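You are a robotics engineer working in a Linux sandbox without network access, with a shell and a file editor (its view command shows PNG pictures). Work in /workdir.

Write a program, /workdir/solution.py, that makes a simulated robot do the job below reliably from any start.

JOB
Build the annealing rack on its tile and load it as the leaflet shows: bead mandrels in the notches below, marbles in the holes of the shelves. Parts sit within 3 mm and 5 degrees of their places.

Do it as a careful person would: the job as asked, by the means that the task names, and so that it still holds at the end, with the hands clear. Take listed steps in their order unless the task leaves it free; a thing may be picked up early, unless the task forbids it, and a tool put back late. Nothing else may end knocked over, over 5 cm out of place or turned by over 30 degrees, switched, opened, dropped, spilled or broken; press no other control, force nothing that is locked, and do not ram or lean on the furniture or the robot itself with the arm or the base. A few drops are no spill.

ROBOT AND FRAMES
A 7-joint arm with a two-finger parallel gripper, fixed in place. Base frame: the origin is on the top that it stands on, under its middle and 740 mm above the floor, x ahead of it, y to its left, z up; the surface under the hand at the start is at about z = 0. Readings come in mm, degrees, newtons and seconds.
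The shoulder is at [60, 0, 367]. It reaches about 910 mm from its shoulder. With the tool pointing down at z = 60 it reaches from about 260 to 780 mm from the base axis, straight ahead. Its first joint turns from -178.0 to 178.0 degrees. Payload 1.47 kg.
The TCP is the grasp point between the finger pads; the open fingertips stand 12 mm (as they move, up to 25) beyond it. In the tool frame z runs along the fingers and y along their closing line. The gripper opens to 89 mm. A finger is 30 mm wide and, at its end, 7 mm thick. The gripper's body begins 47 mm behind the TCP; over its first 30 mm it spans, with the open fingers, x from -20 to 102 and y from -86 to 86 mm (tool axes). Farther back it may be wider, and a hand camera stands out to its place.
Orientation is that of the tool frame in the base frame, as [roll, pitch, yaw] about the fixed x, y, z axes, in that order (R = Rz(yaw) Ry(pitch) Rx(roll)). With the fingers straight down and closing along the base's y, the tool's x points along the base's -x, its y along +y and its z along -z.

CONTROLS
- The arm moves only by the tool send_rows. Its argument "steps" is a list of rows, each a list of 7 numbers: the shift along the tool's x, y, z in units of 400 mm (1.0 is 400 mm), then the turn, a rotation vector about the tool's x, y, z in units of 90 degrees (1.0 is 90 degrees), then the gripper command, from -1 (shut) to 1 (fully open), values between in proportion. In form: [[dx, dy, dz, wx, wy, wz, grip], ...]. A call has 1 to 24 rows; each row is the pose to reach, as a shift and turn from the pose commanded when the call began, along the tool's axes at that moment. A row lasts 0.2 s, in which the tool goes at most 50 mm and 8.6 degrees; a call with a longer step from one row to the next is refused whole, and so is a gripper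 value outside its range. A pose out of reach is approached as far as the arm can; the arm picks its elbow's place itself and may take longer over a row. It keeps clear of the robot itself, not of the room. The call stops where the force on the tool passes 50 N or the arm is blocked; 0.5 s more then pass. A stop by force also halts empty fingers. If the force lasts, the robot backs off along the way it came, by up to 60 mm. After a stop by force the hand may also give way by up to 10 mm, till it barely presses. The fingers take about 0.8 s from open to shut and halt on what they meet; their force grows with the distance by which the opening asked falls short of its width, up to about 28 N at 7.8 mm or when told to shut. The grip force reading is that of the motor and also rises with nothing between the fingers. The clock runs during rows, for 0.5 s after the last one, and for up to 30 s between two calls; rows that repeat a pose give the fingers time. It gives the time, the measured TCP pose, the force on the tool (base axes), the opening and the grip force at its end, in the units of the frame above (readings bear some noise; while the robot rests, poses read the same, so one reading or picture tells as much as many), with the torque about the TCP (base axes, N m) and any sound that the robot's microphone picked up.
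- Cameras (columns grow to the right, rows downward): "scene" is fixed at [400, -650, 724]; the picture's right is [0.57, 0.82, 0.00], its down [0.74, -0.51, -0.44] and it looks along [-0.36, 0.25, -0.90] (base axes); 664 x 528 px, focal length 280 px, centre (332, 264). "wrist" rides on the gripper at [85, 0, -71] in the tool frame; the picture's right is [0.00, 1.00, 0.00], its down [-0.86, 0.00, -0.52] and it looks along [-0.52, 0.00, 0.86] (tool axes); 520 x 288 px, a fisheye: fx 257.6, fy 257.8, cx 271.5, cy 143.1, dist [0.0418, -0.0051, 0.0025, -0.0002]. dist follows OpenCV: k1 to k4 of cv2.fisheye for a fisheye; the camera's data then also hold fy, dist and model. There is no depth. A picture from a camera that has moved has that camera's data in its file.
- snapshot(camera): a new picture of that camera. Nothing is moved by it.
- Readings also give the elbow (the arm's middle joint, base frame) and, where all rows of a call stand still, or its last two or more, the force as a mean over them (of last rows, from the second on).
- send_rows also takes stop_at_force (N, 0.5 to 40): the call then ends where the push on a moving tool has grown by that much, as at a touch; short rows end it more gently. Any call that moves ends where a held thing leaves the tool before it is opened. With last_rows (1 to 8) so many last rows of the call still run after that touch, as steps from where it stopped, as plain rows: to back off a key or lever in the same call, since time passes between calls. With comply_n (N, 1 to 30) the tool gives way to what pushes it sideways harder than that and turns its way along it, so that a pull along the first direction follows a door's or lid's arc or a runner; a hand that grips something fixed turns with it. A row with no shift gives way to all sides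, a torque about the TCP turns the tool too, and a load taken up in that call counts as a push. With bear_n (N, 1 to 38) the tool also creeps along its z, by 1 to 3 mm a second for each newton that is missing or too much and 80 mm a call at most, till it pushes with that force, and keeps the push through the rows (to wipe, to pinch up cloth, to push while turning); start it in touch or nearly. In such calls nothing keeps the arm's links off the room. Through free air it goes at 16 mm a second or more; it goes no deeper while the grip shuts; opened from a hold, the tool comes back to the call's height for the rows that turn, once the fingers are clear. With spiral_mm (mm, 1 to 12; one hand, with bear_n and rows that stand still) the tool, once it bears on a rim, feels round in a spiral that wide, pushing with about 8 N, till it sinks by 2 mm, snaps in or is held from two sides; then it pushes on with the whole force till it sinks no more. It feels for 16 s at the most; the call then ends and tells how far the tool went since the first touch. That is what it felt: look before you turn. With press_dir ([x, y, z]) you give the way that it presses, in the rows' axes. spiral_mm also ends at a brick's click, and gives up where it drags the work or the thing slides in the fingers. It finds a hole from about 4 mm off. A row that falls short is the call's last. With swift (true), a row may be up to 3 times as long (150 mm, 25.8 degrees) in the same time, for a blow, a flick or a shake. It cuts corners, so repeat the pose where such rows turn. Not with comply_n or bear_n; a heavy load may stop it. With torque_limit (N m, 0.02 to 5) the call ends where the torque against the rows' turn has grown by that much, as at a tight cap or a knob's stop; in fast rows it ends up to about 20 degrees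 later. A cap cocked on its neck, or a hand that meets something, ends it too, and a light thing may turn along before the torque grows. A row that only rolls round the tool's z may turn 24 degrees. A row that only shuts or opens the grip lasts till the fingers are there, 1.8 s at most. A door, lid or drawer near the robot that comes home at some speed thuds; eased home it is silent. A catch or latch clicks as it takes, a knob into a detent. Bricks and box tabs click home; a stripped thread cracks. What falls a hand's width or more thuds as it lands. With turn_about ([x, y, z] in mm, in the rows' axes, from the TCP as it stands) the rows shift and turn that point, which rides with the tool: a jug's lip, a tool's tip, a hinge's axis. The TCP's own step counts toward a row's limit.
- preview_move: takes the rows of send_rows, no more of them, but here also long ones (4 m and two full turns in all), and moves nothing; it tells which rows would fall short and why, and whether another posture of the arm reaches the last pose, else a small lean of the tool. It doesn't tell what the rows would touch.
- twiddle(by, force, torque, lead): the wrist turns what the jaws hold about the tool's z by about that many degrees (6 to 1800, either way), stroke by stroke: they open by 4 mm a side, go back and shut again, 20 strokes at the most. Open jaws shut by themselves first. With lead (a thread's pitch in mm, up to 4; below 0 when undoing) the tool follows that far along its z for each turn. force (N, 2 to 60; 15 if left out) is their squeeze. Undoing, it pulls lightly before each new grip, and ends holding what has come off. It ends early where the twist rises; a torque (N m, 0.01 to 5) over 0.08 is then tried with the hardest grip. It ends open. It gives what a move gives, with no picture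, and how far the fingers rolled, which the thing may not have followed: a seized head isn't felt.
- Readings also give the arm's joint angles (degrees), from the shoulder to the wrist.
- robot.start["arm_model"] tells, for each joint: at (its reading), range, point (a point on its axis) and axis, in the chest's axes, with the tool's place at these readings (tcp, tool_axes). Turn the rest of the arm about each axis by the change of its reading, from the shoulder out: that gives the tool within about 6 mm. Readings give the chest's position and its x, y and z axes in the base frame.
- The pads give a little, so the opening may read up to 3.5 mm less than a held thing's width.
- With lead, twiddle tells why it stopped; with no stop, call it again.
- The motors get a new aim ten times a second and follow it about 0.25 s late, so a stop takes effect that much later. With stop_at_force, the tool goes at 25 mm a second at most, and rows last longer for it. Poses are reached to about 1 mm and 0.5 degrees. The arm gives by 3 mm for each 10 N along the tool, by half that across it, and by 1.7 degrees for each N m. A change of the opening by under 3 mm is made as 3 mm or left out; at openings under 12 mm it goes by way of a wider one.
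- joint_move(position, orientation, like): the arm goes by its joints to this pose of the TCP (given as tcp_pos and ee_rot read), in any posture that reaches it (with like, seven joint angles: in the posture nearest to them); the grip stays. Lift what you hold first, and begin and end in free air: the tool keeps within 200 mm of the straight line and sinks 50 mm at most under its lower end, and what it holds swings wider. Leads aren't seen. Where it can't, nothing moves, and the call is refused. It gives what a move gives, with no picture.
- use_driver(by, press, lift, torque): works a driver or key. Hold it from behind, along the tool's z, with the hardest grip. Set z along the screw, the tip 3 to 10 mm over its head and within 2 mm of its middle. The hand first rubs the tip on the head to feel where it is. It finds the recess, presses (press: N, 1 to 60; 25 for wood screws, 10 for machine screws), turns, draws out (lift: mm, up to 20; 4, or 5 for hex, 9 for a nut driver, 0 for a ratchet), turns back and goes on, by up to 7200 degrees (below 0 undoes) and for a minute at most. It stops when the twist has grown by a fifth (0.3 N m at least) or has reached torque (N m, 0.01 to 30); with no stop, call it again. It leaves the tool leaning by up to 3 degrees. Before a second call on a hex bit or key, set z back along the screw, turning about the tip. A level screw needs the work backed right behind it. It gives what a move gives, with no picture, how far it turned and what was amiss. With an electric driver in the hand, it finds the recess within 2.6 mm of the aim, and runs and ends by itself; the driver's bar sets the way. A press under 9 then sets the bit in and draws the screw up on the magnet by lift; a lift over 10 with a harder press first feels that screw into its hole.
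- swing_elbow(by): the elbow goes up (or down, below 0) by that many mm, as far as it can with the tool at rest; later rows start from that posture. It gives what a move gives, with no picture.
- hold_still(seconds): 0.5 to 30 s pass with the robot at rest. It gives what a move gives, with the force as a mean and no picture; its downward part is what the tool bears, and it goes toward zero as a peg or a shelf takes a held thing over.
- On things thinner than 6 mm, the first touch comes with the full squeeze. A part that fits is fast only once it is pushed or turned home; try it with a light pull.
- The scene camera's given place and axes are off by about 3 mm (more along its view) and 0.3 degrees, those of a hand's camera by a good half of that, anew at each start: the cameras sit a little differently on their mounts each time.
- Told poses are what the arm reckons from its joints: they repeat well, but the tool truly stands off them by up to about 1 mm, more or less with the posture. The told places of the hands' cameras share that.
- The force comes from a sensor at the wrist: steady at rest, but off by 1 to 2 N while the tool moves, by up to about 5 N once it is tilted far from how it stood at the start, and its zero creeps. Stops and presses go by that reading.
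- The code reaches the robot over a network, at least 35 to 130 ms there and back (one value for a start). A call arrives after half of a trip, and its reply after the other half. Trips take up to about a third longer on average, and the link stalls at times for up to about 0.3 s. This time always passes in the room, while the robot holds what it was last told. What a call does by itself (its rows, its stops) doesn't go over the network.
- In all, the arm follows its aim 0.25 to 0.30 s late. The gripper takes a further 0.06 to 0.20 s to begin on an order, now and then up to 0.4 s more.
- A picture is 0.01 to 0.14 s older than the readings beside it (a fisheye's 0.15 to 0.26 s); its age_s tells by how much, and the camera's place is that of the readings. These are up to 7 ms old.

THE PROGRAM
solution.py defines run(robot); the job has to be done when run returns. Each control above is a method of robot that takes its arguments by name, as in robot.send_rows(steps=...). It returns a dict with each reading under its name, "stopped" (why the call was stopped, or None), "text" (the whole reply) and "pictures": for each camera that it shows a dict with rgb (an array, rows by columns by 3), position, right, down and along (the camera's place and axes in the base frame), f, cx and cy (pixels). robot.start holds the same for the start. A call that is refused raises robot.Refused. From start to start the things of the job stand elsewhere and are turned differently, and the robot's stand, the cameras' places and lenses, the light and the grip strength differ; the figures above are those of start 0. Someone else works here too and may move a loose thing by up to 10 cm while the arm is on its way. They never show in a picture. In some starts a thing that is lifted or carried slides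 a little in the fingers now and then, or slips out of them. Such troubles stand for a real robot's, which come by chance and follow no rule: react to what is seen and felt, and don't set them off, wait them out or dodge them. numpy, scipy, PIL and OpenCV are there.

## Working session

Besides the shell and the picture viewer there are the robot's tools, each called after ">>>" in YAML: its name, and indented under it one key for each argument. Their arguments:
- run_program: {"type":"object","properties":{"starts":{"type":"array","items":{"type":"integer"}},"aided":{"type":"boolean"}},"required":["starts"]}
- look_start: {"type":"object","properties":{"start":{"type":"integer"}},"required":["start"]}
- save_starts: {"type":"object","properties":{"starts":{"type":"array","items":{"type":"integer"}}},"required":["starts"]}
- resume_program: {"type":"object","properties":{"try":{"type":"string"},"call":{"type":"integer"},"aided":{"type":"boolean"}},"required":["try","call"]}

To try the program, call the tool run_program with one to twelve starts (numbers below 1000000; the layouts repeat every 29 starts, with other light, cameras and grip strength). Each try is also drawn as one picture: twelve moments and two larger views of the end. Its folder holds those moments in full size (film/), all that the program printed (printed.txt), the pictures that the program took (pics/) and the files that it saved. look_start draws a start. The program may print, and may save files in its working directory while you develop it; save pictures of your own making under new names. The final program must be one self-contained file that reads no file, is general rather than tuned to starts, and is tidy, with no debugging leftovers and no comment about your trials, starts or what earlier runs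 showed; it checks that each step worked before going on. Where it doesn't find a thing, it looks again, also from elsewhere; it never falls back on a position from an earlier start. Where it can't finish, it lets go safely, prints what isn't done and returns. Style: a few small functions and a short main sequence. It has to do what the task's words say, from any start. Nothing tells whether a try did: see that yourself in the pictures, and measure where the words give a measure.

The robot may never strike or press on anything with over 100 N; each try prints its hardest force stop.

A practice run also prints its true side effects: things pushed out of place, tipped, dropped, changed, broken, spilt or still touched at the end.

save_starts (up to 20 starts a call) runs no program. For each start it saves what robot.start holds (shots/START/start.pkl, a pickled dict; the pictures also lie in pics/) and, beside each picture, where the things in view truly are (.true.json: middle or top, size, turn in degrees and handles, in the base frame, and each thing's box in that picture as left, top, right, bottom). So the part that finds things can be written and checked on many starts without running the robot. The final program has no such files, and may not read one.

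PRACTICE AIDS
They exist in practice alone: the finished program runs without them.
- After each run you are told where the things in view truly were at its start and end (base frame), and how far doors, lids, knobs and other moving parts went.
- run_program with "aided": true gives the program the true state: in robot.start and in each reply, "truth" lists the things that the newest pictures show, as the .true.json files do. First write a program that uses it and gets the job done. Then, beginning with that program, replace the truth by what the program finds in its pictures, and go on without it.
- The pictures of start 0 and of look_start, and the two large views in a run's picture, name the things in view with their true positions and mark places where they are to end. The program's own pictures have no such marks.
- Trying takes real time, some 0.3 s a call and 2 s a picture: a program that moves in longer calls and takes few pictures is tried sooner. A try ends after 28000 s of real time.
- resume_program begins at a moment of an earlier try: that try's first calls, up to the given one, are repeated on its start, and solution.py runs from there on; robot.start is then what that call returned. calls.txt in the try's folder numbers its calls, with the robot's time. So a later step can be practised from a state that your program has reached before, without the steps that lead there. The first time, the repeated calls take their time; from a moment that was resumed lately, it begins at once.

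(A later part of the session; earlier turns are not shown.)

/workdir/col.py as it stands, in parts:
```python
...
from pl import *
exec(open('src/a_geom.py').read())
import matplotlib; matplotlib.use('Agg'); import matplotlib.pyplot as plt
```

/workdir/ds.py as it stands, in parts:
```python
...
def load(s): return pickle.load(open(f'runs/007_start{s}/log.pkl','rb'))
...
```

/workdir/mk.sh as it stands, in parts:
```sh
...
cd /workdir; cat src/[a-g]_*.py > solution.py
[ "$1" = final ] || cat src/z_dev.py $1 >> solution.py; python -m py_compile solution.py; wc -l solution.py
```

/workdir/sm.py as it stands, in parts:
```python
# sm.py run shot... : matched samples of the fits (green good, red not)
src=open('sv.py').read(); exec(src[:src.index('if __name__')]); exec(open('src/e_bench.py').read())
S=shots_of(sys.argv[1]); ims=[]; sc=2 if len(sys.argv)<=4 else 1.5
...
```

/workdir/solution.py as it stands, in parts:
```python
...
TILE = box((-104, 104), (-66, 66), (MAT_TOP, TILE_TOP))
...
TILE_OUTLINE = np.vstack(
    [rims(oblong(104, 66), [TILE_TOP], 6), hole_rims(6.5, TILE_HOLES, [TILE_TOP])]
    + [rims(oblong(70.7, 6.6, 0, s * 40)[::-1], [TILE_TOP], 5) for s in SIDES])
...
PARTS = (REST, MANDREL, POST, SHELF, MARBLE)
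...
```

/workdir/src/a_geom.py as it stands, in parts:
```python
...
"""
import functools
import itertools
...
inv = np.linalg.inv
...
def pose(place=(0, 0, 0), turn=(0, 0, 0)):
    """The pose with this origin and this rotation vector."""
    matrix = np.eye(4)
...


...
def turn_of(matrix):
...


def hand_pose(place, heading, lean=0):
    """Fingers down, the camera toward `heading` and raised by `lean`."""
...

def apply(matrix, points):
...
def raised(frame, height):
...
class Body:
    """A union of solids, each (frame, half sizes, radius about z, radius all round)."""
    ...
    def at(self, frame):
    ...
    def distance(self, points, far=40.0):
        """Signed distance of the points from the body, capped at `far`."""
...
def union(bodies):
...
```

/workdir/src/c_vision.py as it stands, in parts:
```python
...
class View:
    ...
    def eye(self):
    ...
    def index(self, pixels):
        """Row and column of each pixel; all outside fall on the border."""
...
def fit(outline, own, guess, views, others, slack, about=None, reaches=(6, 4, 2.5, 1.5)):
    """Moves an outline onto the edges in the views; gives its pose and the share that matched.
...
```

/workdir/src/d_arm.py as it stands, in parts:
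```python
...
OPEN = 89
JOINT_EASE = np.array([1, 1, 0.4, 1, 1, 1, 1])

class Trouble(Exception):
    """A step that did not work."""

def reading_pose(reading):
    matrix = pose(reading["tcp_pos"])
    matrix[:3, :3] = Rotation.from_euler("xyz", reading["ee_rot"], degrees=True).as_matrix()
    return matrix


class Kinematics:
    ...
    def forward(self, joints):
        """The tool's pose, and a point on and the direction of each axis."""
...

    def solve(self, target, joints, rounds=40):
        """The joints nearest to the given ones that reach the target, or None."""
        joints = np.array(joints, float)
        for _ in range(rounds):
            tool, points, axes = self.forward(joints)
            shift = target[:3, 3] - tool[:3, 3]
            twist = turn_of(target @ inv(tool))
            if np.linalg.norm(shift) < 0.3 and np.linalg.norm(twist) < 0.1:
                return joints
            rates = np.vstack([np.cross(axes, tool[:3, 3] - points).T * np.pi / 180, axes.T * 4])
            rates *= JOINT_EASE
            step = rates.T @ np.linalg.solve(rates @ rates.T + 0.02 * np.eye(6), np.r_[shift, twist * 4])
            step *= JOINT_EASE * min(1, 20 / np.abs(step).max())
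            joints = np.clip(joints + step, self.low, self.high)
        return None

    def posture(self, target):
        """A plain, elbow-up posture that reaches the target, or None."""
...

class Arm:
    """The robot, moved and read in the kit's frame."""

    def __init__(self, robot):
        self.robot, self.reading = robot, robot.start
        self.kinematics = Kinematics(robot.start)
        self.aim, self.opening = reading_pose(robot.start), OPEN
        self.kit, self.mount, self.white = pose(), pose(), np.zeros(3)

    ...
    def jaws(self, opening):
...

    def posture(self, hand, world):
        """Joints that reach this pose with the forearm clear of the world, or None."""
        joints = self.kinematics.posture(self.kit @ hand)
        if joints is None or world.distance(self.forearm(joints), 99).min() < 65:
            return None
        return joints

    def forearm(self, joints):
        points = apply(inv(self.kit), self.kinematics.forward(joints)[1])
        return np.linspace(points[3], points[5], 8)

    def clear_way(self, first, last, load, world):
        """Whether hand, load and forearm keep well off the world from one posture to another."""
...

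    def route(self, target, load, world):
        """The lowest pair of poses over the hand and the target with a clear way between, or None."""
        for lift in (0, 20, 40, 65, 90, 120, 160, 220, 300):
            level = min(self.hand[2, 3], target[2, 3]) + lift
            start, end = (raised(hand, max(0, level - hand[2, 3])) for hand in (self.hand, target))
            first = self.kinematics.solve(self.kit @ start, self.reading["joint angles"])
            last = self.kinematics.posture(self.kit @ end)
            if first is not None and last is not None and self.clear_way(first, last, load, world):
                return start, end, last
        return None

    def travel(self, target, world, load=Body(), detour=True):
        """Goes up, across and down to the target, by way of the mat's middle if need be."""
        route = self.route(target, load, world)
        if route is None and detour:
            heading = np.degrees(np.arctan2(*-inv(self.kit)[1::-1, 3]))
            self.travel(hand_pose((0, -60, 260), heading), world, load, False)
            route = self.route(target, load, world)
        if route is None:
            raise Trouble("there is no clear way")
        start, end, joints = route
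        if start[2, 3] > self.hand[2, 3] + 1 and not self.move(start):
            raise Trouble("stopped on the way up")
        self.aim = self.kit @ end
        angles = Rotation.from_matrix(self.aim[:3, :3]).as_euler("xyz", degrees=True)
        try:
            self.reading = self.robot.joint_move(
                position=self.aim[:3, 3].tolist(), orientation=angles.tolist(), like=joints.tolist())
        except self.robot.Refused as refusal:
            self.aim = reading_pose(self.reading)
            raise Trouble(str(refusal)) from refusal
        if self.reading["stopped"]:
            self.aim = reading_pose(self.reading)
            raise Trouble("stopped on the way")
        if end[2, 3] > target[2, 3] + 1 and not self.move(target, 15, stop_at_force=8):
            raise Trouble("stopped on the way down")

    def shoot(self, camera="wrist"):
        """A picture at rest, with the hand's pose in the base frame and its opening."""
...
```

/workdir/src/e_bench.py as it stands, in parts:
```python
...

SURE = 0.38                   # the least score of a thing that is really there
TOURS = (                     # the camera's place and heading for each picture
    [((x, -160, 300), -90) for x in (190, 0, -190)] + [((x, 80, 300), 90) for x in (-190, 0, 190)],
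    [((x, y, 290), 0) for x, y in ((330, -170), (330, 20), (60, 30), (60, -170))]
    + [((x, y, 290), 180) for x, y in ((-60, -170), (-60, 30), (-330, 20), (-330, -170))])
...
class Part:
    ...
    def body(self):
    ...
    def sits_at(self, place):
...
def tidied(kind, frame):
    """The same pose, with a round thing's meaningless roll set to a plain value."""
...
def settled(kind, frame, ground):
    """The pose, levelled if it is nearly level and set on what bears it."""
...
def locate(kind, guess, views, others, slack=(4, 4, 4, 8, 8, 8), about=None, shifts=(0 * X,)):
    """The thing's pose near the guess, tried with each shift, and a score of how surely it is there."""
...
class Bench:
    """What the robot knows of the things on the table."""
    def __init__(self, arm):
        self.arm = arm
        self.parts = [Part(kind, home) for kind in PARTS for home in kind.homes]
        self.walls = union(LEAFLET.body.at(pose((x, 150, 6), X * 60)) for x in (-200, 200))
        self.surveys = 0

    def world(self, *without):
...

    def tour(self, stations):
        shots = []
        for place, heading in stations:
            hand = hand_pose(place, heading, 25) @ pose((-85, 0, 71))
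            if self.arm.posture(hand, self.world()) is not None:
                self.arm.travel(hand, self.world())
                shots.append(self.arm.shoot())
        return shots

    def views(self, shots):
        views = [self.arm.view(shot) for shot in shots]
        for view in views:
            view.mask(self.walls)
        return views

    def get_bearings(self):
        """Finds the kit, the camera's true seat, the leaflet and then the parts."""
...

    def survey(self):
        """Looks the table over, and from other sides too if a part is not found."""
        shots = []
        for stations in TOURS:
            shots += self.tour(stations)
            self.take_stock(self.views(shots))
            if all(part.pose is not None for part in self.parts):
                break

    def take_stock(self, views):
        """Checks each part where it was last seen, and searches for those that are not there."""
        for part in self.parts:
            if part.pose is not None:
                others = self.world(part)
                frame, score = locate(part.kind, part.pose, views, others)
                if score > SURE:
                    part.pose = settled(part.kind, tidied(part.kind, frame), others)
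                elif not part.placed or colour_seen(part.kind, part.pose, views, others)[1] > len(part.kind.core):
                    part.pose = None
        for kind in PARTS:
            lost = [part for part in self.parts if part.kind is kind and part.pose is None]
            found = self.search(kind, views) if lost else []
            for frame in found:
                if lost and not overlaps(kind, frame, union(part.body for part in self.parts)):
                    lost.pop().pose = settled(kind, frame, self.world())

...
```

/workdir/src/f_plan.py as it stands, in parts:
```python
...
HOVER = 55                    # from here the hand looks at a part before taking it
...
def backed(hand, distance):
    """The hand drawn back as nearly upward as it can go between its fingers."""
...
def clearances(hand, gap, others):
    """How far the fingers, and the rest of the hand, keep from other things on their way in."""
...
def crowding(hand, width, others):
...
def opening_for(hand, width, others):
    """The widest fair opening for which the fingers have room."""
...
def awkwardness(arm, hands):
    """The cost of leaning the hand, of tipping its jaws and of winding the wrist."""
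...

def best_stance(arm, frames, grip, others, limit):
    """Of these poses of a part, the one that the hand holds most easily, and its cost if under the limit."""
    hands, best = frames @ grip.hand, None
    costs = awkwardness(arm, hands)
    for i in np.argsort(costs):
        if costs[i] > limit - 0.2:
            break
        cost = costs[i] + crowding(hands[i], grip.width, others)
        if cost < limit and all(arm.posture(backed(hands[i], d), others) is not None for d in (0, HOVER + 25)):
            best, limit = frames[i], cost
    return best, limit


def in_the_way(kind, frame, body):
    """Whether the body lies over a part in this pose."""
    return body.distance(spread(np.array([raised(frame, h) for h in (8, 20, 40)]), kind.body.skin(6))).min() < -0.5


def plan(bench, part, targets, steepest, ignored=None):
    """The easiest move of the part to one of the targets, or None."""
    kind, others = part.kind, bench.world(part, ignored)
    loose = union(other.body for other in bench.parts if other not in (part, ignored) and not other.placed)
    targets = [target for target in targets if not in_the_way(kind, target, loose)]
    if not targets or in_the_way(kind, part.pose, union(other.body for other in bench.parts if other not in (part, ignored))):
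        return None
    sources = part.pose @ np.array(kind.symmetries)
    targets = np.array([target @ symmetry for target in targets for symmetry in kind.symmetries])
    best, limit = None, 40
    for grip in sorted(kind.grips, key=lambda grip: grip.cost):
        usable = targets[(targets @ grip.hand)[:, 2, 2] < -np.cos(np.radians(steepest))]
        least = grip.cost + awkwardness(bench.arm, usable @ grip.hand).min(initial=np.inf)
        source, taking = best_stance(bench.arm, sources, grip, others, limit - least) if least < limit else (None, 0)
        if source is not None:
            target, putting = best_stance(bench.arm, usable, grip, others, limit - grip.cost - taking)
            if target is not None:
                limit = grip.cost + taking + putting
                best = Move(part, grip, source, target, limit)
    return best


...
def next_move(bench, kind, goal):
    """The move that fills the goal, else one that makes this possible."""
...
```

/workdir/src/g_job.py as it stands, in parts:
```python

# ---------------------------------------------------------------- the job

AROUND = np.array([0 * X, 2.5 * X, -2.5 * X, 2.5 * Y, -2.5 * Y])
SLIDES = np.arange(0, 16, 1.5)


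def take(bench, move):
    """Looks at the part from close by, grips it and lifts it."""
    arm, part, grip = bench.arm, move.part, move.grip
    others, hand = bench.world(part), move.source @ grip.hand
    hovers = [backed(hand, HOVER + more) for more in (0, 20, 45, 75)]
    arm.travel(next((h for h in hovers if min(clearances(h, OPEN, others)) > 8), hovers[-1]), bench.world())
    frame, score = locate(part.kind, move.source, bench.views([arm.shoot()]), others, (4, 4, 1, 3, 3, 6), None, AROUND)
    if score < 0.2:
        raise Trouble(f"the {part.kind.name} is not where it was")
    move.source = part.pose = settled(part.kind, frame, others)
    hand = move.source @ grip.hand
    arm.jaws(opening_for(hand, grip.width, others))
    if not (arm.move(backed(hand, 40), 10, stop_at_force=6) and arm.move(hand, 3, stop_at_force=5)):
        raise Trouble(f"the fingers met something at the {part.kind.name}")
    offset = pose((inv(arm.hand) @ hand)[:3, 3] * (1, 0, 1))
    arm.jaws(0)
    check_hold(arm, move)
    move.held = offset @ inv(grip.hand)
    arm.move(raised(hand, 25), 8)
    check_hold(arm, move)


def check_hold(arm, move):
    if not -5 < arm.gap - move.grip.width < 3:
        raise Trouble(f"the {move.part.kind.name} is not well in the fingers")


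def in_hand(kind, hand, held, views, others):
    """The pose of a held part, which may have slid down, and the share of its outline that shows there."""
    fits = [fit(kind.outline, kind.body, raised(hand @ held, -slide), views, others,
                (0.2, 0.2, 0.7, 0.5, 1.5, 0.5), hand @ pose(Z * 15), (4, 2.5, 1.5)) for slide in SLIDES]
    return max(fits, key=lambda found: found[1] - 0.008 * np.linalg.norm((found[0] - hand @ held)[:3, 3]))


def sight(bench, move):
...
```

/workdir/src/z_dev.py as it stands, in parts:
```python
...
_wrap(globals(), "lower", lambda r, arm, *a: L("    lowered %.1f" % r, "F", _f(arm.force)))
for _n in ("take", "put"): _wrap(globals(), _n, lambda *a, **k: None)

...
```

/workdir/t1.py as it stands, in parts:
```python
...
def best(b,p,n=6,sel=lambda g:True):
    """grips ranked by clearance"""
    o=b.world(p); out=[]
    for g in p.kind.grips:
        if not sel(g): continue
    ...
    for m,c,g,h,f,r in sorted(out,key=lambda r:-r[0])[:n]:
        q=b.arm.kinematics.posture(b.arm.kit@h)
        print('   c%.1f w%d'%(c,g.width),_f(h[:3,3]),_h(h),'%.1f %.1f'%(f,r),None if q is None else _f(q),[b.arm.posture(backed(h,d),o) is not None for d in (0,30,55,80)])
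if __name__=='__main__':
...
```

```bash
cd /workdir && python - <<'E'
s=open('src/d_arm.py').read()
a=s.index('    def solve(self'); b=s.index('class Arm:')
s=s[:a]+'''    def solve(self, target, joints):
        """The joints nearest to the given ones that reach the target, or None."""
        joints = np.clip(joints, self.low, self.high)
        for _ in range(30):
            tool, points, axes = self.forward(joints)
            miss = np.r_[target[:3, 3] - tool[:3, 3], 4 * turn_of(target @ inv(tool))]
            if np.linalg.norm(miss) < 0.5:
                return joints
            rates = np.vstack([np.cross(axes, tool[:3, 3] - points).T * np.pi / 180, axes.T * 4])
            ease = JOINT_EASE
            for _ in range(2):
                step = ease * (rates.T @ np.linalg.solve(rates * ease @ rates.T + 0.02 * np.eye(6), miss))
                ease = ease * np.where(step > 0, joints < self.high, joints > self.low)
            joints = np.clip(joints + step * min(1, 20 / np.abs(step).max()), self.low, self.high)
        return None

    def postures(self, target):
        """Elbow-up postures that reach the target, the plainest first."""
        wrist = apply(target, (0, 0, -247)) - self.points[0]
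        heading = np.degrees(np.arctan2(wrist[1], wrist[0]))
        side = target[:3, 0] + target[:3, 2] * target[2, 0]
        roll = heading - np.degrees(np.arctan2(side[1], side[0]))
        for twist, bend in WRISTS if np.linalg.norm(wrist) < 735 else ():
            joints = self.solve(target, [heading, 15, 0, 115, twist, bend, (roll - twist + 180) % 360 - 180])
            if joints is not None:
                yield joints


'''+s[b:]
s=s.replace("JOINT_EASE = np.array([1, 1, 0.4, 1, 1, 1, 1])","JOINT_EASE = np.array([1, 1, 0.16, 1, 1, 1, 1])\nWRISTS = ((0, 50), (70, 40), (-70, 40), (0, -30), (140, -10), (-140, -10))")
a=s.index('    def posture(self, hand, world)'); b=s.index('    def forearm')
s=s[:a]+'''    def posture(self, hands, world):
        """The joints at the last of these poses, if one posture passes through all, else None."""
        for joints in self.kinematics.postures(self.kit @ hands[0]):
            for hand in hands:
                before, joints = joints, self.kinematics.solve(self.kit @ hand, joints)
                if joints is None or np.abs(joints - before).max() > 70:
                    break
                if world.distance(self.forearm(joints), 99).min() < 65:
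                    break
            else:
                return joints
        return None

'''+s[b:]
a=s.index('    def route(self'); b=s.index('        if route is None:\n            raise')
s=s[:a]+'''    def route(self, target, onward, load, world):
        """The lowest pair of poses over the hand and the target with a clear way between, or None."""
        for lift in (0, 20, 40, 65, 90, 120, 160, 220, 300):
            level = min(self.hand[2, 3], target[2, 3]) + lift
            start, end = (raised(hand, max(0, level - hand[2, 3])) for hand in (self.hand, target))
            first = self.kinematics.solve(self.kit @ start, self.reading["joint angles"])
            last = self.posture([*onward, target, end], world)
            if first is not None and last is not None and self.clear_way(first, last, load, world):
                return start, end, last
        return None

    def travel(self, target, world, load=Body(), onward=(), detour=True):
        """Goes up, across and down to the target, in a posture that leads on to the `onward` poses."""
        route = self.route(target, onward, load, world)
        if route is None and detour:
            heading = np.degrees(np.arctan2(*-inv(self.kit)[1::-1, 3]))
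            self.travel(hand_pose((0, -60, 260), heading), world, load, detour=False)
            route = self.route(target, onward, load, world)
'''+s[b:]
open('src/d_arm.py','w').write(s)

s=open('src/e_bench.py').read()
s=s.replace("self.arm.posture(hand, self.world())","self.arm.posture([hand], self.world())")
s=s.replace("        self.surveys = 0\n","        self.failed = []          # poses of the hand in which a grip went wrong\n")
a=s.index('    def tour(self'); b=s.index('    def views(self')
s=s[:a]+'''    def tour(self, stations):
        """Takes a picture from each station that the arm can get to."""
        shots = []
        for place, heading in stations:
            hand = hand_pose(place, heading, 25) @ pose((-85, 0, 71))
            if self.arm.posture([hand], self.world()) is not None:
                with contextlib.suppress(NoWay):
                    self.arm.travel(hand, self.world())
                    shots.append(self.arm.shoot())
        return shots

'''+s[b:]
a=s.index('    def survey(self'); b=s.index('    def take_stock')
s=s[:a]+'''    def survey(self, doubted=None):
        """Looks the table over, closely at a doubted place, and from other sides if a part is not found."""
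        shots = [] if doubted is None else self.tour(((*doubted[:2], 250), heading) for heading in (-150, -30, 90))
        for stations in TOURS:
            shots += self.tour(stations)
            self.take_stock(self.views(shots))
            if all(part.pose is not None for part in self.parts):
                break

'''+s[b:]
open('src/e_bench.py','w').write(s)

s=open('src/d_arm.py').read()
s=s.replace('''def reading_pose''','''class NoWay(Trouble):
    """A pose that the arm cannot get to."""


def reading_pose''')
s=s.replace('raise Trouble("there is no clear way")','raise NoWay("there is no clear way")').replace("raise Trouble(str(refusal))","raise NoWay(str(refusal))")
s=s.replace('''        self.aim = self.kit @ end
        angles = Rotation.from_matrix(self.aim[:3, :3]).as_euler("xyz", degrees=True)
        try:
            self.reading = self.robot.joint_move(
                position=self.aim[:3, 3].tolist(), orientation=angles.tolist(), like=joints.tolist())
        except self.robot.Refused as refusal:
            self.aim = reading_pose(self.reading)
            raise NoWay(str(refusal)) from refusal
        if self.reading["stopped"]:
            self.aim = reading_pose(self.reading)
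            raise Trouble("stopped on the way")
''','''        aim = self.kit @ end
        angles = Rotation.from_matrix(aim[:3, :3]).as_euler("xyz", degrees=True)
        try:
            self.reading = self.robot.joint_move(
                position=aim[:3, 3].tolist(), orientation=angles.tolist(), like=joints.tolist())
        except self.robot.Refused as refusal:
            raise NoWay(str(refusal)) from refusal
        self.aim = reading_pose(self.reading) if self.reading["stopped"] else aim
        if self.reading["stopped"]:
            raise Trouble("stopped on the way")
''')
open('src/d_arm.py','w').write(s)
s=open('src/a_geom.py').read()
s=s.replace("import functools","import contextlib\nimport functools")
open('src/a_geom.py','w').write(s)

s=open('src/f_plan.py').read()
a=s.index('def best_stance'); b=s.index('def in_the_way')
s=s[:a]+'''def best_stance(bench, frames, grip, others, limit):
    """Of these poses of a part, the one that the hand holds most easily, and its cost if under the limit."""
    hands, best = frames @ grip.hand, None
    costs = awkwardness(bench.arm, hands)
    for failed in bench.failed:
        costs += 4 * (np.abs((hands - failed) * (40, 40, 40, 1)).max((1, 2)) < 8)
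    for i in np.argsort(costs):
        if costs[i] > limit - 0.2:
            break
        cost = costs[i] + crowding(hands[i], grip.width, others)
        if cost < limit and bench.arm.posture([backed(hands[i], d) for d in (0, 40, 80)], others) is not None:
            best, limit = frames[i], cost
    return best, limit


'''+s[b:]
s=s.replace("best_stance(bench.arm,","best_stance(bench,")
open('src/f_plan.py','w').write(s)

open('src/g_job.py','w').write('''

# ---------------------------------------------------------------- the job

AROUND = np.array([0 * X, 2.5 * X, -2.5 * X, 2.5 * Y, -2.5 * Y])
SLIDES = np.arange(0, 16, 1.5)
MOST_MOVES, MOST_TROUBLES = 70, 16


def take(bench, move):
    """Looks at the part from close by, grips it and lifts it."""
    arm, part, grip = bench.arm, move.part, move.grip
    others, hand = bench.world(part), move.source @ grip.hand
    hovers = [backed(hand, HOVER + more) for more in (0, 20, 45, 75)]
    hover = next((hover for hover in hovers if min(clearances(hover, OPEN, others)) > 8), hovers[-1])
    arm.travel(hover, bench.world(), onward=[hand])
    frame, score = locate(part.kind, move.source, bench.views([arm.shoot()]), others, (4, 4, 1, 3, 3, 6), None, AROUND)
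    if score < SEEN:
        raise Trouble(f"the {part.kind.name} is not where it was")
    move.source = part.pose = settled(part.kind, frame, others)
    hand = move.source @ grip.hand
    arm.jaws(opening_for(hand, grip.width, others))
    if arm.move(backed(hand, 40), 10, stop_at_force=6):
        arm.move(hand, 3, stop_at_force=5)
    offset = (inv(arm.hand) @ hand)[:3, 3]
    if np.linalg.norm(offset) > 2.5:
        raise Trouble(f"the fingers met something at the {part.kind.name}")
    arm.jaws(0)
    check_hold(arm, move)
    move.held = pose(offset * (1, 0, 1)) @ inv(grip.hand)
    arm.move(raised(hand, 25), 8, stop_at_force=20)
    check_hold(arm, move)


def check_hold(arm, move):
    if not -5 < arm.gap - move.grip.width < 3:
        raise Trouble(f"the {move.part.kind.name} is not well in the fingers")


def in_hand(kind, hand, held, views, others):
    """The pose of a held part, which may have slid down, and the share of its outline that shows there."""
    fits = [fit(kind.outline, kind.body, raised(hand @ held, -slide), views, others,
                (0.2, 0.2, 0.7, 0.5, 1.5, 0.5), hand @ pose(Z * 15), (4, 2.5, 1.5)) for slide in SLIDES]
    return max(fits, key=lambda found: found[1] - 0.008 * np.linalg.norm((found[0] - hand @ held)[:3, 3]))


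def sight(bench, move):
    """Measures the part in the hand and the tile in one picture; gives the hand's pose for the target."""
    arm, kind = bench.arm, move.part.kind
    views = bench.views([arm.shoot()])
    check_hold(arm, move)
    frame, _ = in_hand(kind, arm.hand, move.held, views, bench.world(move.part))
    move.held = inv(arm.hand) @ frame
    parts = union(part.body for part in bench.parts if part is not move.part) + kind.body.at(frame)
    tile, share = fit(TILE_OUTLINE, TILE, pose(), views, parts, (1, 1, 0.7, 0.05, 0.05, 0.3), reaches=(4, 2.5, 1.5))
    on_rack = TILE.distance(move.target[:3, 3], 99) < 80 and share > 0.6
    return (tile if on_rack else pose()) @ move.target @ inv(move.held)


def lower(arm, hand, start):
    """Lowers the hand till its load bears, giving way to pushes from the side; tells how high it stayed."""
    arm.move(raised(hand, start), 4, stop_at_force=4)
    weight = arm.force
    arm.move(raised(hand, -4), 1.5, stop_at_force=3)
    for _ in range(20):
        push, height = arm.force - weight, arm.hand[2, 3] - hand[2, 3]
        if push[2] > (4 if height < 2 else 9) or height < -7 or arm.gap < 3:
            break
        arm.move(pose((*np.clip(push[:2] * 0.4, -0.8, 0.8), -1.2)) @ inv(arm.kit) @ arm.aim)
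    return arm.hand[2, 3] - hand[2, 3]


def put(bench, move):
    """Carries the part over its target, lines it up by sight, lowers it home and lets go."""
    arm, part, kind = bench.arm, move.part, move.part.kind
    others, above, hand = bench.world(part), kind.sink + 18, move.target @ inv(move.held)
    arm.travel(raised(hand, above), others, kind.body.at(move.held), [hand])
    for aside in AROUND * 0.7:
        hand = pose(aside) @ sight(bench, move)
        height = lower(arm, hand, kind.sink + 5)
        check_hold(arm, move)
        if height < 3.5:
            break
        arm.move(raised(hand, above), 8)
    else:
        raise Trouble(f"the {kind.name} does not go in")
    part.pose = move.target
    let_go(bench, move)
    frame, score = locate(kind, move.target, bench.views([arm.shoot()]), others, (3, 3, 1, 3, 3, 3), None, AROUND)
    if score < SEEN:
        raise Trouble(f"the {kind.name} did not stay where it was put")
    part.pose = settled(kind, frame, others)


def let_go(bench, move):
    """Opens as far as there is room, draws back and opens fully."""
    arm, hand = bench.arm, inv(bench.arm.kit) @ bench.arm.aim
    if arm.opening == 0:
        arm.jaws(opening_for(hand, max(arm.gap, move.grip.width), bench.world(move.part)))
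    move.held = None
    arm.move(backed(hand, HOVER), 10, stop_at_force=15)
    arm.jaws(OPEN)


def take_back(bench, move):
    """Sets a part that is still in the fingers down where it came from."""
    arm, kind, hand = bench.arm, move.part.kind, move.source @ inv(move.held)
    with contextlib.suppress(Trouble):
        arm.move(raised(arm.hand, 25), 8, stop_at_force=15)
        arm.travel(raised(hand, 35), bench.world(move.part), kind.body.at(move.held), [hand])
        lower(arm, hand, 25)


def carry_out(bench, move):
    """Makes the move; if it goes wrong, the hand ends empty and clear."""
    try:
        take(bench, move)
        put(bench, move)
    except Trouble:
        bench.failed += [frame @ move.grip.hand for frame in (move.source, move.target)]
        if move.held is not None and bench.arm.gap > 3:
            take_back(bench, move)
        let_go(bench, move)
        raise


def open_goals(bench):
    """The places in the rack that are still empty, in the leaflet's order."""
    return [(kind, goal) for kind in PARTS for goal in kind.goals
            if not any(part.kind is kind and part.sits_at(goal) for part in bench.parts)]


def build(bench):
    """Fills the rack, and looks the table over after each trouble and at the end."""
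    troubles, doubted, stale = 0, None, False
    for _ in range(MOST_MOVES):
        try:
            if stale or not open_goals(bench):
                bench.survey(doubted)
            if not open_goals(bench) or troubles == MOST_TROUBLES:
                return
            move = next_move(bench, *open_goals(bench)[0])
            doubted = move.source[:3, 3]
            carry_out(bench, move)
            doubted, stale = None, False
        except Trouble as trouble:
            print("Setback:", trouble)
            troubles, stale = troubles + 1, True


def run(robot):
    bench = Bench(Arm(robot))
    try:
        bench.get_bearings()
    except Trouble as trouble:
        print("Nothing is built:", trouble)
        return
    build(bench)
    missing = [kind.name for kind, _ in open_goals(bench)]
    print("Not in place: " + ", ".join(missing) if missing else "The rack is built and loaded.")
''')
s=open('src/e_bench.py').read()
s=s.replace("SURE = 0.38                   # the least score of a thing that is really there\n","SURE = 0.38                   # the least score of a thing that is really there\nSEEN = 0.3                    # the same for a close look at a place where it is expected\n")
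open('src/e_bench.py','w').write(s)
s=open('src/z_dev.py').read()
s=s.replace('''for _n in ("take", "put")''','''for _n in ("take", "put", "next_move")''')
open('src/z_dev.py','w').write(s)
E
sed -i 's/b.arm.kinematics.posture(b.arm.kit@h)/next(b.arm.kinematics.postures(b.arm.kit@h),None)/; s/b.arm.posture(backed(h,d),o)/b.arm.posture([h,backed(h,d)],o)/' t1.py
cat > t_plan.py <<'E'
exec(open('ds.py').read())
for f in ('e_bench','f_plan','g_job'): exec(open(f'src/{f}.py').read())
def _f(v, n=0): return "(" + ",".join(f"{x:.{n}f}" for x in v) + ")"
def _h(T): return "hd%.0f ln%.0f ro%.0f" % (np.degrees(np.arctan2(T[1, 0], T[0, 0])), np.degrees(np.arcsin(T[2, 0])), np.degrees(np.arcsin(T[2, 1])))
import os
class R:
    """kinematic stand-in for the robot"""
    class Refused(Exception): pass
    def out(self,T,q): 
        self.T,self.q=T,q; return {'tcp_pos':T[:3,3],'ee_rot':Rotation.from_matrix(T[:3,:3]).as_euler('xyz',degrees=True),'joint angles':q,'finger_gap':self.g,'stopped':None,'text':''}
    def joint_move(self,position,orientation,like): self.n+=1; return self.out(reading_pose({'tcp_pos':position,'ee_rot':orientation}),np.array(like))
    def send_rows(self,steps,**k):
        q=self.q; self.g=(steps[-1][6]+1)*44.5
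        for s in steps:
            T=self.T@pose(np.array(s[:3])*400,np.array(s[3:6])*90); q2=self.k.solve(T,q)
            if q2 is None: print('      row out of reach',_f(q))
            else: q=q2
        return self.out(T,q)
def bench_of(s):
    r=R(); r.start=pickle.load(open(f'shots/{s}/start.pkl','rb')); arm=Arm(r); b=Bench(arm); r.k=arm.kinematics; r.g=89; r.n=0; r.out(arm.aim,np.array(r.start['joint angles']))
    arm.kit,b.walls,ps=pickle.load(open(f'v/b{s}.pkl','rb'))
    for p,q in zip(b.parts,ps): p.pose=tidied(p.kind,q)
    arm.move(raised(arm.hand, max(0, 400 - arm.hand[2, 3])))
    return b
def act(b,m):
    arm=b.arm; o=b.world(m.part); h=m.source@m.grip.hand; held=inv(m.grip.hand); t=m.target@m.grip.hand
    arm.travel(backed(h,HOVER),b.world(),onward=[h]); arm.jaws(m.grip.width); arm.move(h,10); m.q=arm.reading['joint angles']; arm.move(raised(h,25),10)
    arm.travel(raised(t,m.part.kind.sink+18),o,m.part.kind.body.at(held),[t]); arm.move(t,10); m.part.pose=tidied(m.part.kind,m.target); arm.move(backed(t,HOVER),10); arm.jaws(89)
for s in [int(a) for a in sys.argv[1:] if __name__=='__main__']:
    b=bench_of(s); print('S',s)
    for i in range(40):
        if not open_goals(b): break
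        t=time.time()
        try: m=next_move(b,*open_goals(b)[0])
        except Trouble as e: print('  !!',e); break
        t=time.time()-t; n=b.arm.robot.n; note=''
        try: act(b,m)
        except Trouble as e: note='!! '+str(e); b.failed+=[f@m.grip.hand for f in (m.source,m.target)]
        if b.arm.robot.n>n+2: note+=' detour'
        if m.cost>8 or note or not m.part.placed or t>3: print('  ',m.part.kind.name,_f(m.source[:3,3]),_f(m.target[:3,3]),m.grip.width,'c%.1f'%m.cost,_h(m.source@m.grip.hand),'|',_h(m.target@m.grip.hand),'%.0fs'%t,_f(m.q) if hasattr(m,'q') and abs(m.q[4])>90 else '',note)
E
export OMP_NUM_THREADS=1 OPENBLAS_NUM_THREADS=1; (python t_plan.py 3 5 6 11 0 > a.txt 2>&1 &  python t_plan.py 13 16 25 > b.txt 2>&1; wait); cat a.txt b.txt | cut -c1-170 | head -60
```

```text
S 3
      row out of reach (64,-4,-3,160,-155,32,167)
   post (167,-23,28) (380,-170,36) 22 c17.2 hd-180 ln-28 ro0 | hd-90 ln55 ro0 36s  
   rest (120,12,30) (440,-70,6) 36 c21.3 hd89 ln0 ro-34 | hd0 ln0 ro0 13s (28,20,-1,152,-94,32,-106) 
   rest (440,-70,6) (440,-150,70) 36 c17.1 hd0 ln45 ro0 | hd0 ln-45 ro0 7s  
   rest (440,-150,70) (0,-40,37) 12 c14.5 hd-90 ln60 ro-0 | hd180 ln-30 ro-0 0s (34,31,40,160,-149,73,164) 
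   post (211,84,50) (-91,40,56) 22 c0.1 hd-120 ln0 ro0 | hd180 ln0 ro0 0s  !! there is no clear way
   post (211,84,50) (-91,-40,56) 22 c0.1 hd-135 ln0 ro0 | hd180 ln0 ro0 0s  !! there is no clear way
   post (211,84,50) (-91,-40,56) 22 c0.7 hd-105 ln0 ro0 | hd-165 ln0 ro0 0s  !! there is no clear way
S 5
   rest (-217,-20,35) (0,40,37) 12 c0.7 hd-90 ln0 ro-0 | hd180 ln-0 ro0 0s  !! there is no clear way
   rest (128,-247,6) (400,-170,6) 36 c17.5 hd-176 ln-0 ro-0 | hd90 ln0 ro0 10s  
   rest (400,-170,6) (340,-170,70) 36 c17.4 hd90 ln45 ro0 | hd0 ln-45 ro0 7s  
      row out of reach (-61,-16,102,166,157,38,-153)
      row out of reach (-61,-16,102,166,157,38,-153)
   rest (340,-170,70) (400,-170,18) 12 c12.6 hd-90 ln45 ro-0 | hd-90 ln-45 ro-0 3s (-66,-31,114,166,160,48,-141)  detour
   post (39,150,11) (440,-170,36) 22 c23.7 hd87 ln25 ro-0 | hd-90 ln-65 ro0 2s  
   post (-65,147,11) (380,-170,10) 22 c7.2 hd-91 ln0 ro0 | hd-90 ln0 ro0 3s  
   post (380,-170,10) (440,-170,36) 22 c16.3 hd-90 ln-45 ro0 | hd-90 ln45 ro0 0s   detour
S 6
   post (-96,137,11) (440,-170,36) 22 c21.1 hd-105 ln-25 ro0 | hd-120 ln65 ro0 2s  
   post (440,-170,36) (-91,-40,56) 22 c0.1 hd-90 ln0 ro0 | hd180 ln0 ro0 0s   detour
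   post (254,147,11) (440,-170,36) 22 c16.8 hd90 ln35 ro0 | hd-90 ln-55 ro0 1s  
   shelf (-278,-40,32) (0,-40,88) 50 c16.8 hd-86 ln14 ro17 | hd-176 ln14 ro17 0s  
S 11
   post (100,137,11) (380,-150,36) 22 c23.3 hd-88 ln-25 ro0 | hd-105 ln65 ro0 1s  !! there is no clear way
   post (100,137,11) (440,-150,36) 22 c27.3 hd-88 ln-25 ro0 | hd-75 ln65 ro0 2s  
   shelf (-278,-40,32) (0,-40,88) 50 c11.7 hd-85 ln30 ro8 | hd-175 ln30 ro8 0s  
S 0
   post (205,125,11) (-440,-150,10) 72 c6.9 hd-77 ln-0 ro0 | hd-90 ln0 ro0 5s  
   post (-440,-150,10) (-360,-170,36) 22 c16.7 hd0 ln45 ro0 | hd-90 ln-45 ro0 1s  
   post (-33,137,11) (-380,-170,36) 22 c21.7 hd99 ln35 ro-0 | hd-75 ln-55 ro0 2s  
   post (25,137,17) (-380,-170,10) 22 c4.9 hd-88 ln1 ro0 | hd-90 ln15 ro-0 3s  
   post (-380,-170,10) (-160,-50,50) 22 c16.3 hd-90 ln-45 ro0 | hd-60 ln45 ro0 0s   detour
S 13
   mandrel (-70,-130,34) (54,0,46) 20 c10.5 hd-179 ln5 ro30 | hd-90 ln-0 ro0 0s  
      row out of reach (15,-5,-11,168,-30,49,167)
   post (252,146,11) (440,-170,36) 22 c17.0 hd87 ln35 ro0 | hd-90 ln-55 ro0 1s  
   post (88,145,11) (380,-170,36) 22 c24.1 hd-86 ln-25 ro0 | hd-75 ln65 ro0 2s  !! there is no clear way
   post (88,145,11) (440,-170,36) 22 c28.1 hd-86 ln-25 ro0 | hd-60 ln65 ro0 2s   detour
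   post (440,-170,36) (91,-40,56) 22 c0.1 hd-90 ln0 ro0 | hd180 ln0 ro0 0s  !! there is no clear way
   post (440,-170,36) (91,-40,56) 22 c0.7 hd-105 ln0 ro0 | hd-165 ln0 ro0 0s  !! there is no clear way
   post (440,-170,36) (91,-40,56) 22 c0.7 hd-75 ln0 ro0 | hd165 ln0 ro0 0s  !! there is no clear way
   post (440,-170,36) (91,-40,56) 22 c1.1 hd-120 ln0 ro0 | hd0 ln0 ro0 0s  !! there is no clear way
   post (440,-170,36) (91,-40,56) 22 c1.5 hd-60 ln0 ro0 | hd-15 ln0 ro0 0s  !! there is no clear way
   post (440,-170,36) (91,-40,56) 22 c1.5 hd-90 ln15 ro0 | hd180 ln15 ro0 0s  !! there is no clear way
   post (440,-170,36) (91,-40,56) 22 c1.5 hd-90 ln-15 ro0 | hd180 ln-15 ro0 0s  !! there is no clear way
   post (440,-170,36) (91,-40,56) 22 c1.8 hd-105 ln15 ro0 | hd-165 ln15 ro0 0s  !! there is no clear way
   post (440,-170,36) (91,-40,56) 22 c1.8 hd-105 ln-15 ro0 | hd-165 ln-15 ro0 0s  !! there is no clear way
   post (440,-170,36) (91,-40,56) 22 c1.8 hd-75 ln15 ro0 | hd165 ln15 ro0 0s  !! there is no clear way
   post (440,-170,36) (91,-40,56) 22 c1.8 hd-135 ln0 ro0 | hd15 ln0 ro0 0s  !! there is no clear way
   post (440,-170,36) (91,-40,56) 22 c1.8 hd-75 ln-15 ro0 | hd165 ln-15 ro0 0s  !! there is no clear way
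   post (440,-170,36) (91,-40,56) 22 c1.8 hd-45 ln0 ro0 | hd-150 ln0 ro0 0s  !! there is no clear way
   post (440,-170,36) (91,-40,56) 22 c1.9 hd-120 ln15 ro0 | hd-150 ln15 ro0 0s  !! there is no clear way
   post (440,-170,36) (91,-40,56) 22 c2.0 hd-150 ln0 ro0 | hd150 ln0 ro0 0s  !! there is no clear way
   post (440,-170,36) (91,-40,56) 22 c2.0 hd-60 ln15 ro0 | hd150 ln15 ro0 0s  !! there is no clear way
   post (440,-170,36) (91,-40,56) 22 c2.1 hd-30 ln0 ro0 | hd-135 ln0 ro0 0s  !! there is no clear way
   post (440,-170,36) (91,-40,56) 22 c2.1 hd-135 ln15 ro0 | hd-135 ln15 ro0 0s  !! there is no clear way
   post (440,-170,36) (91,-40,56) 22 c2.2 hd-165 ln0 ro0 | hd-120 ln0 ro0 0s  !! there is no clear way
   post (440,-170,36) (91,-40,56) 22 c2.2 hd-15 ln0 ro0 | hd-105 ln0 ro0 0s  !! there is no clear way
```

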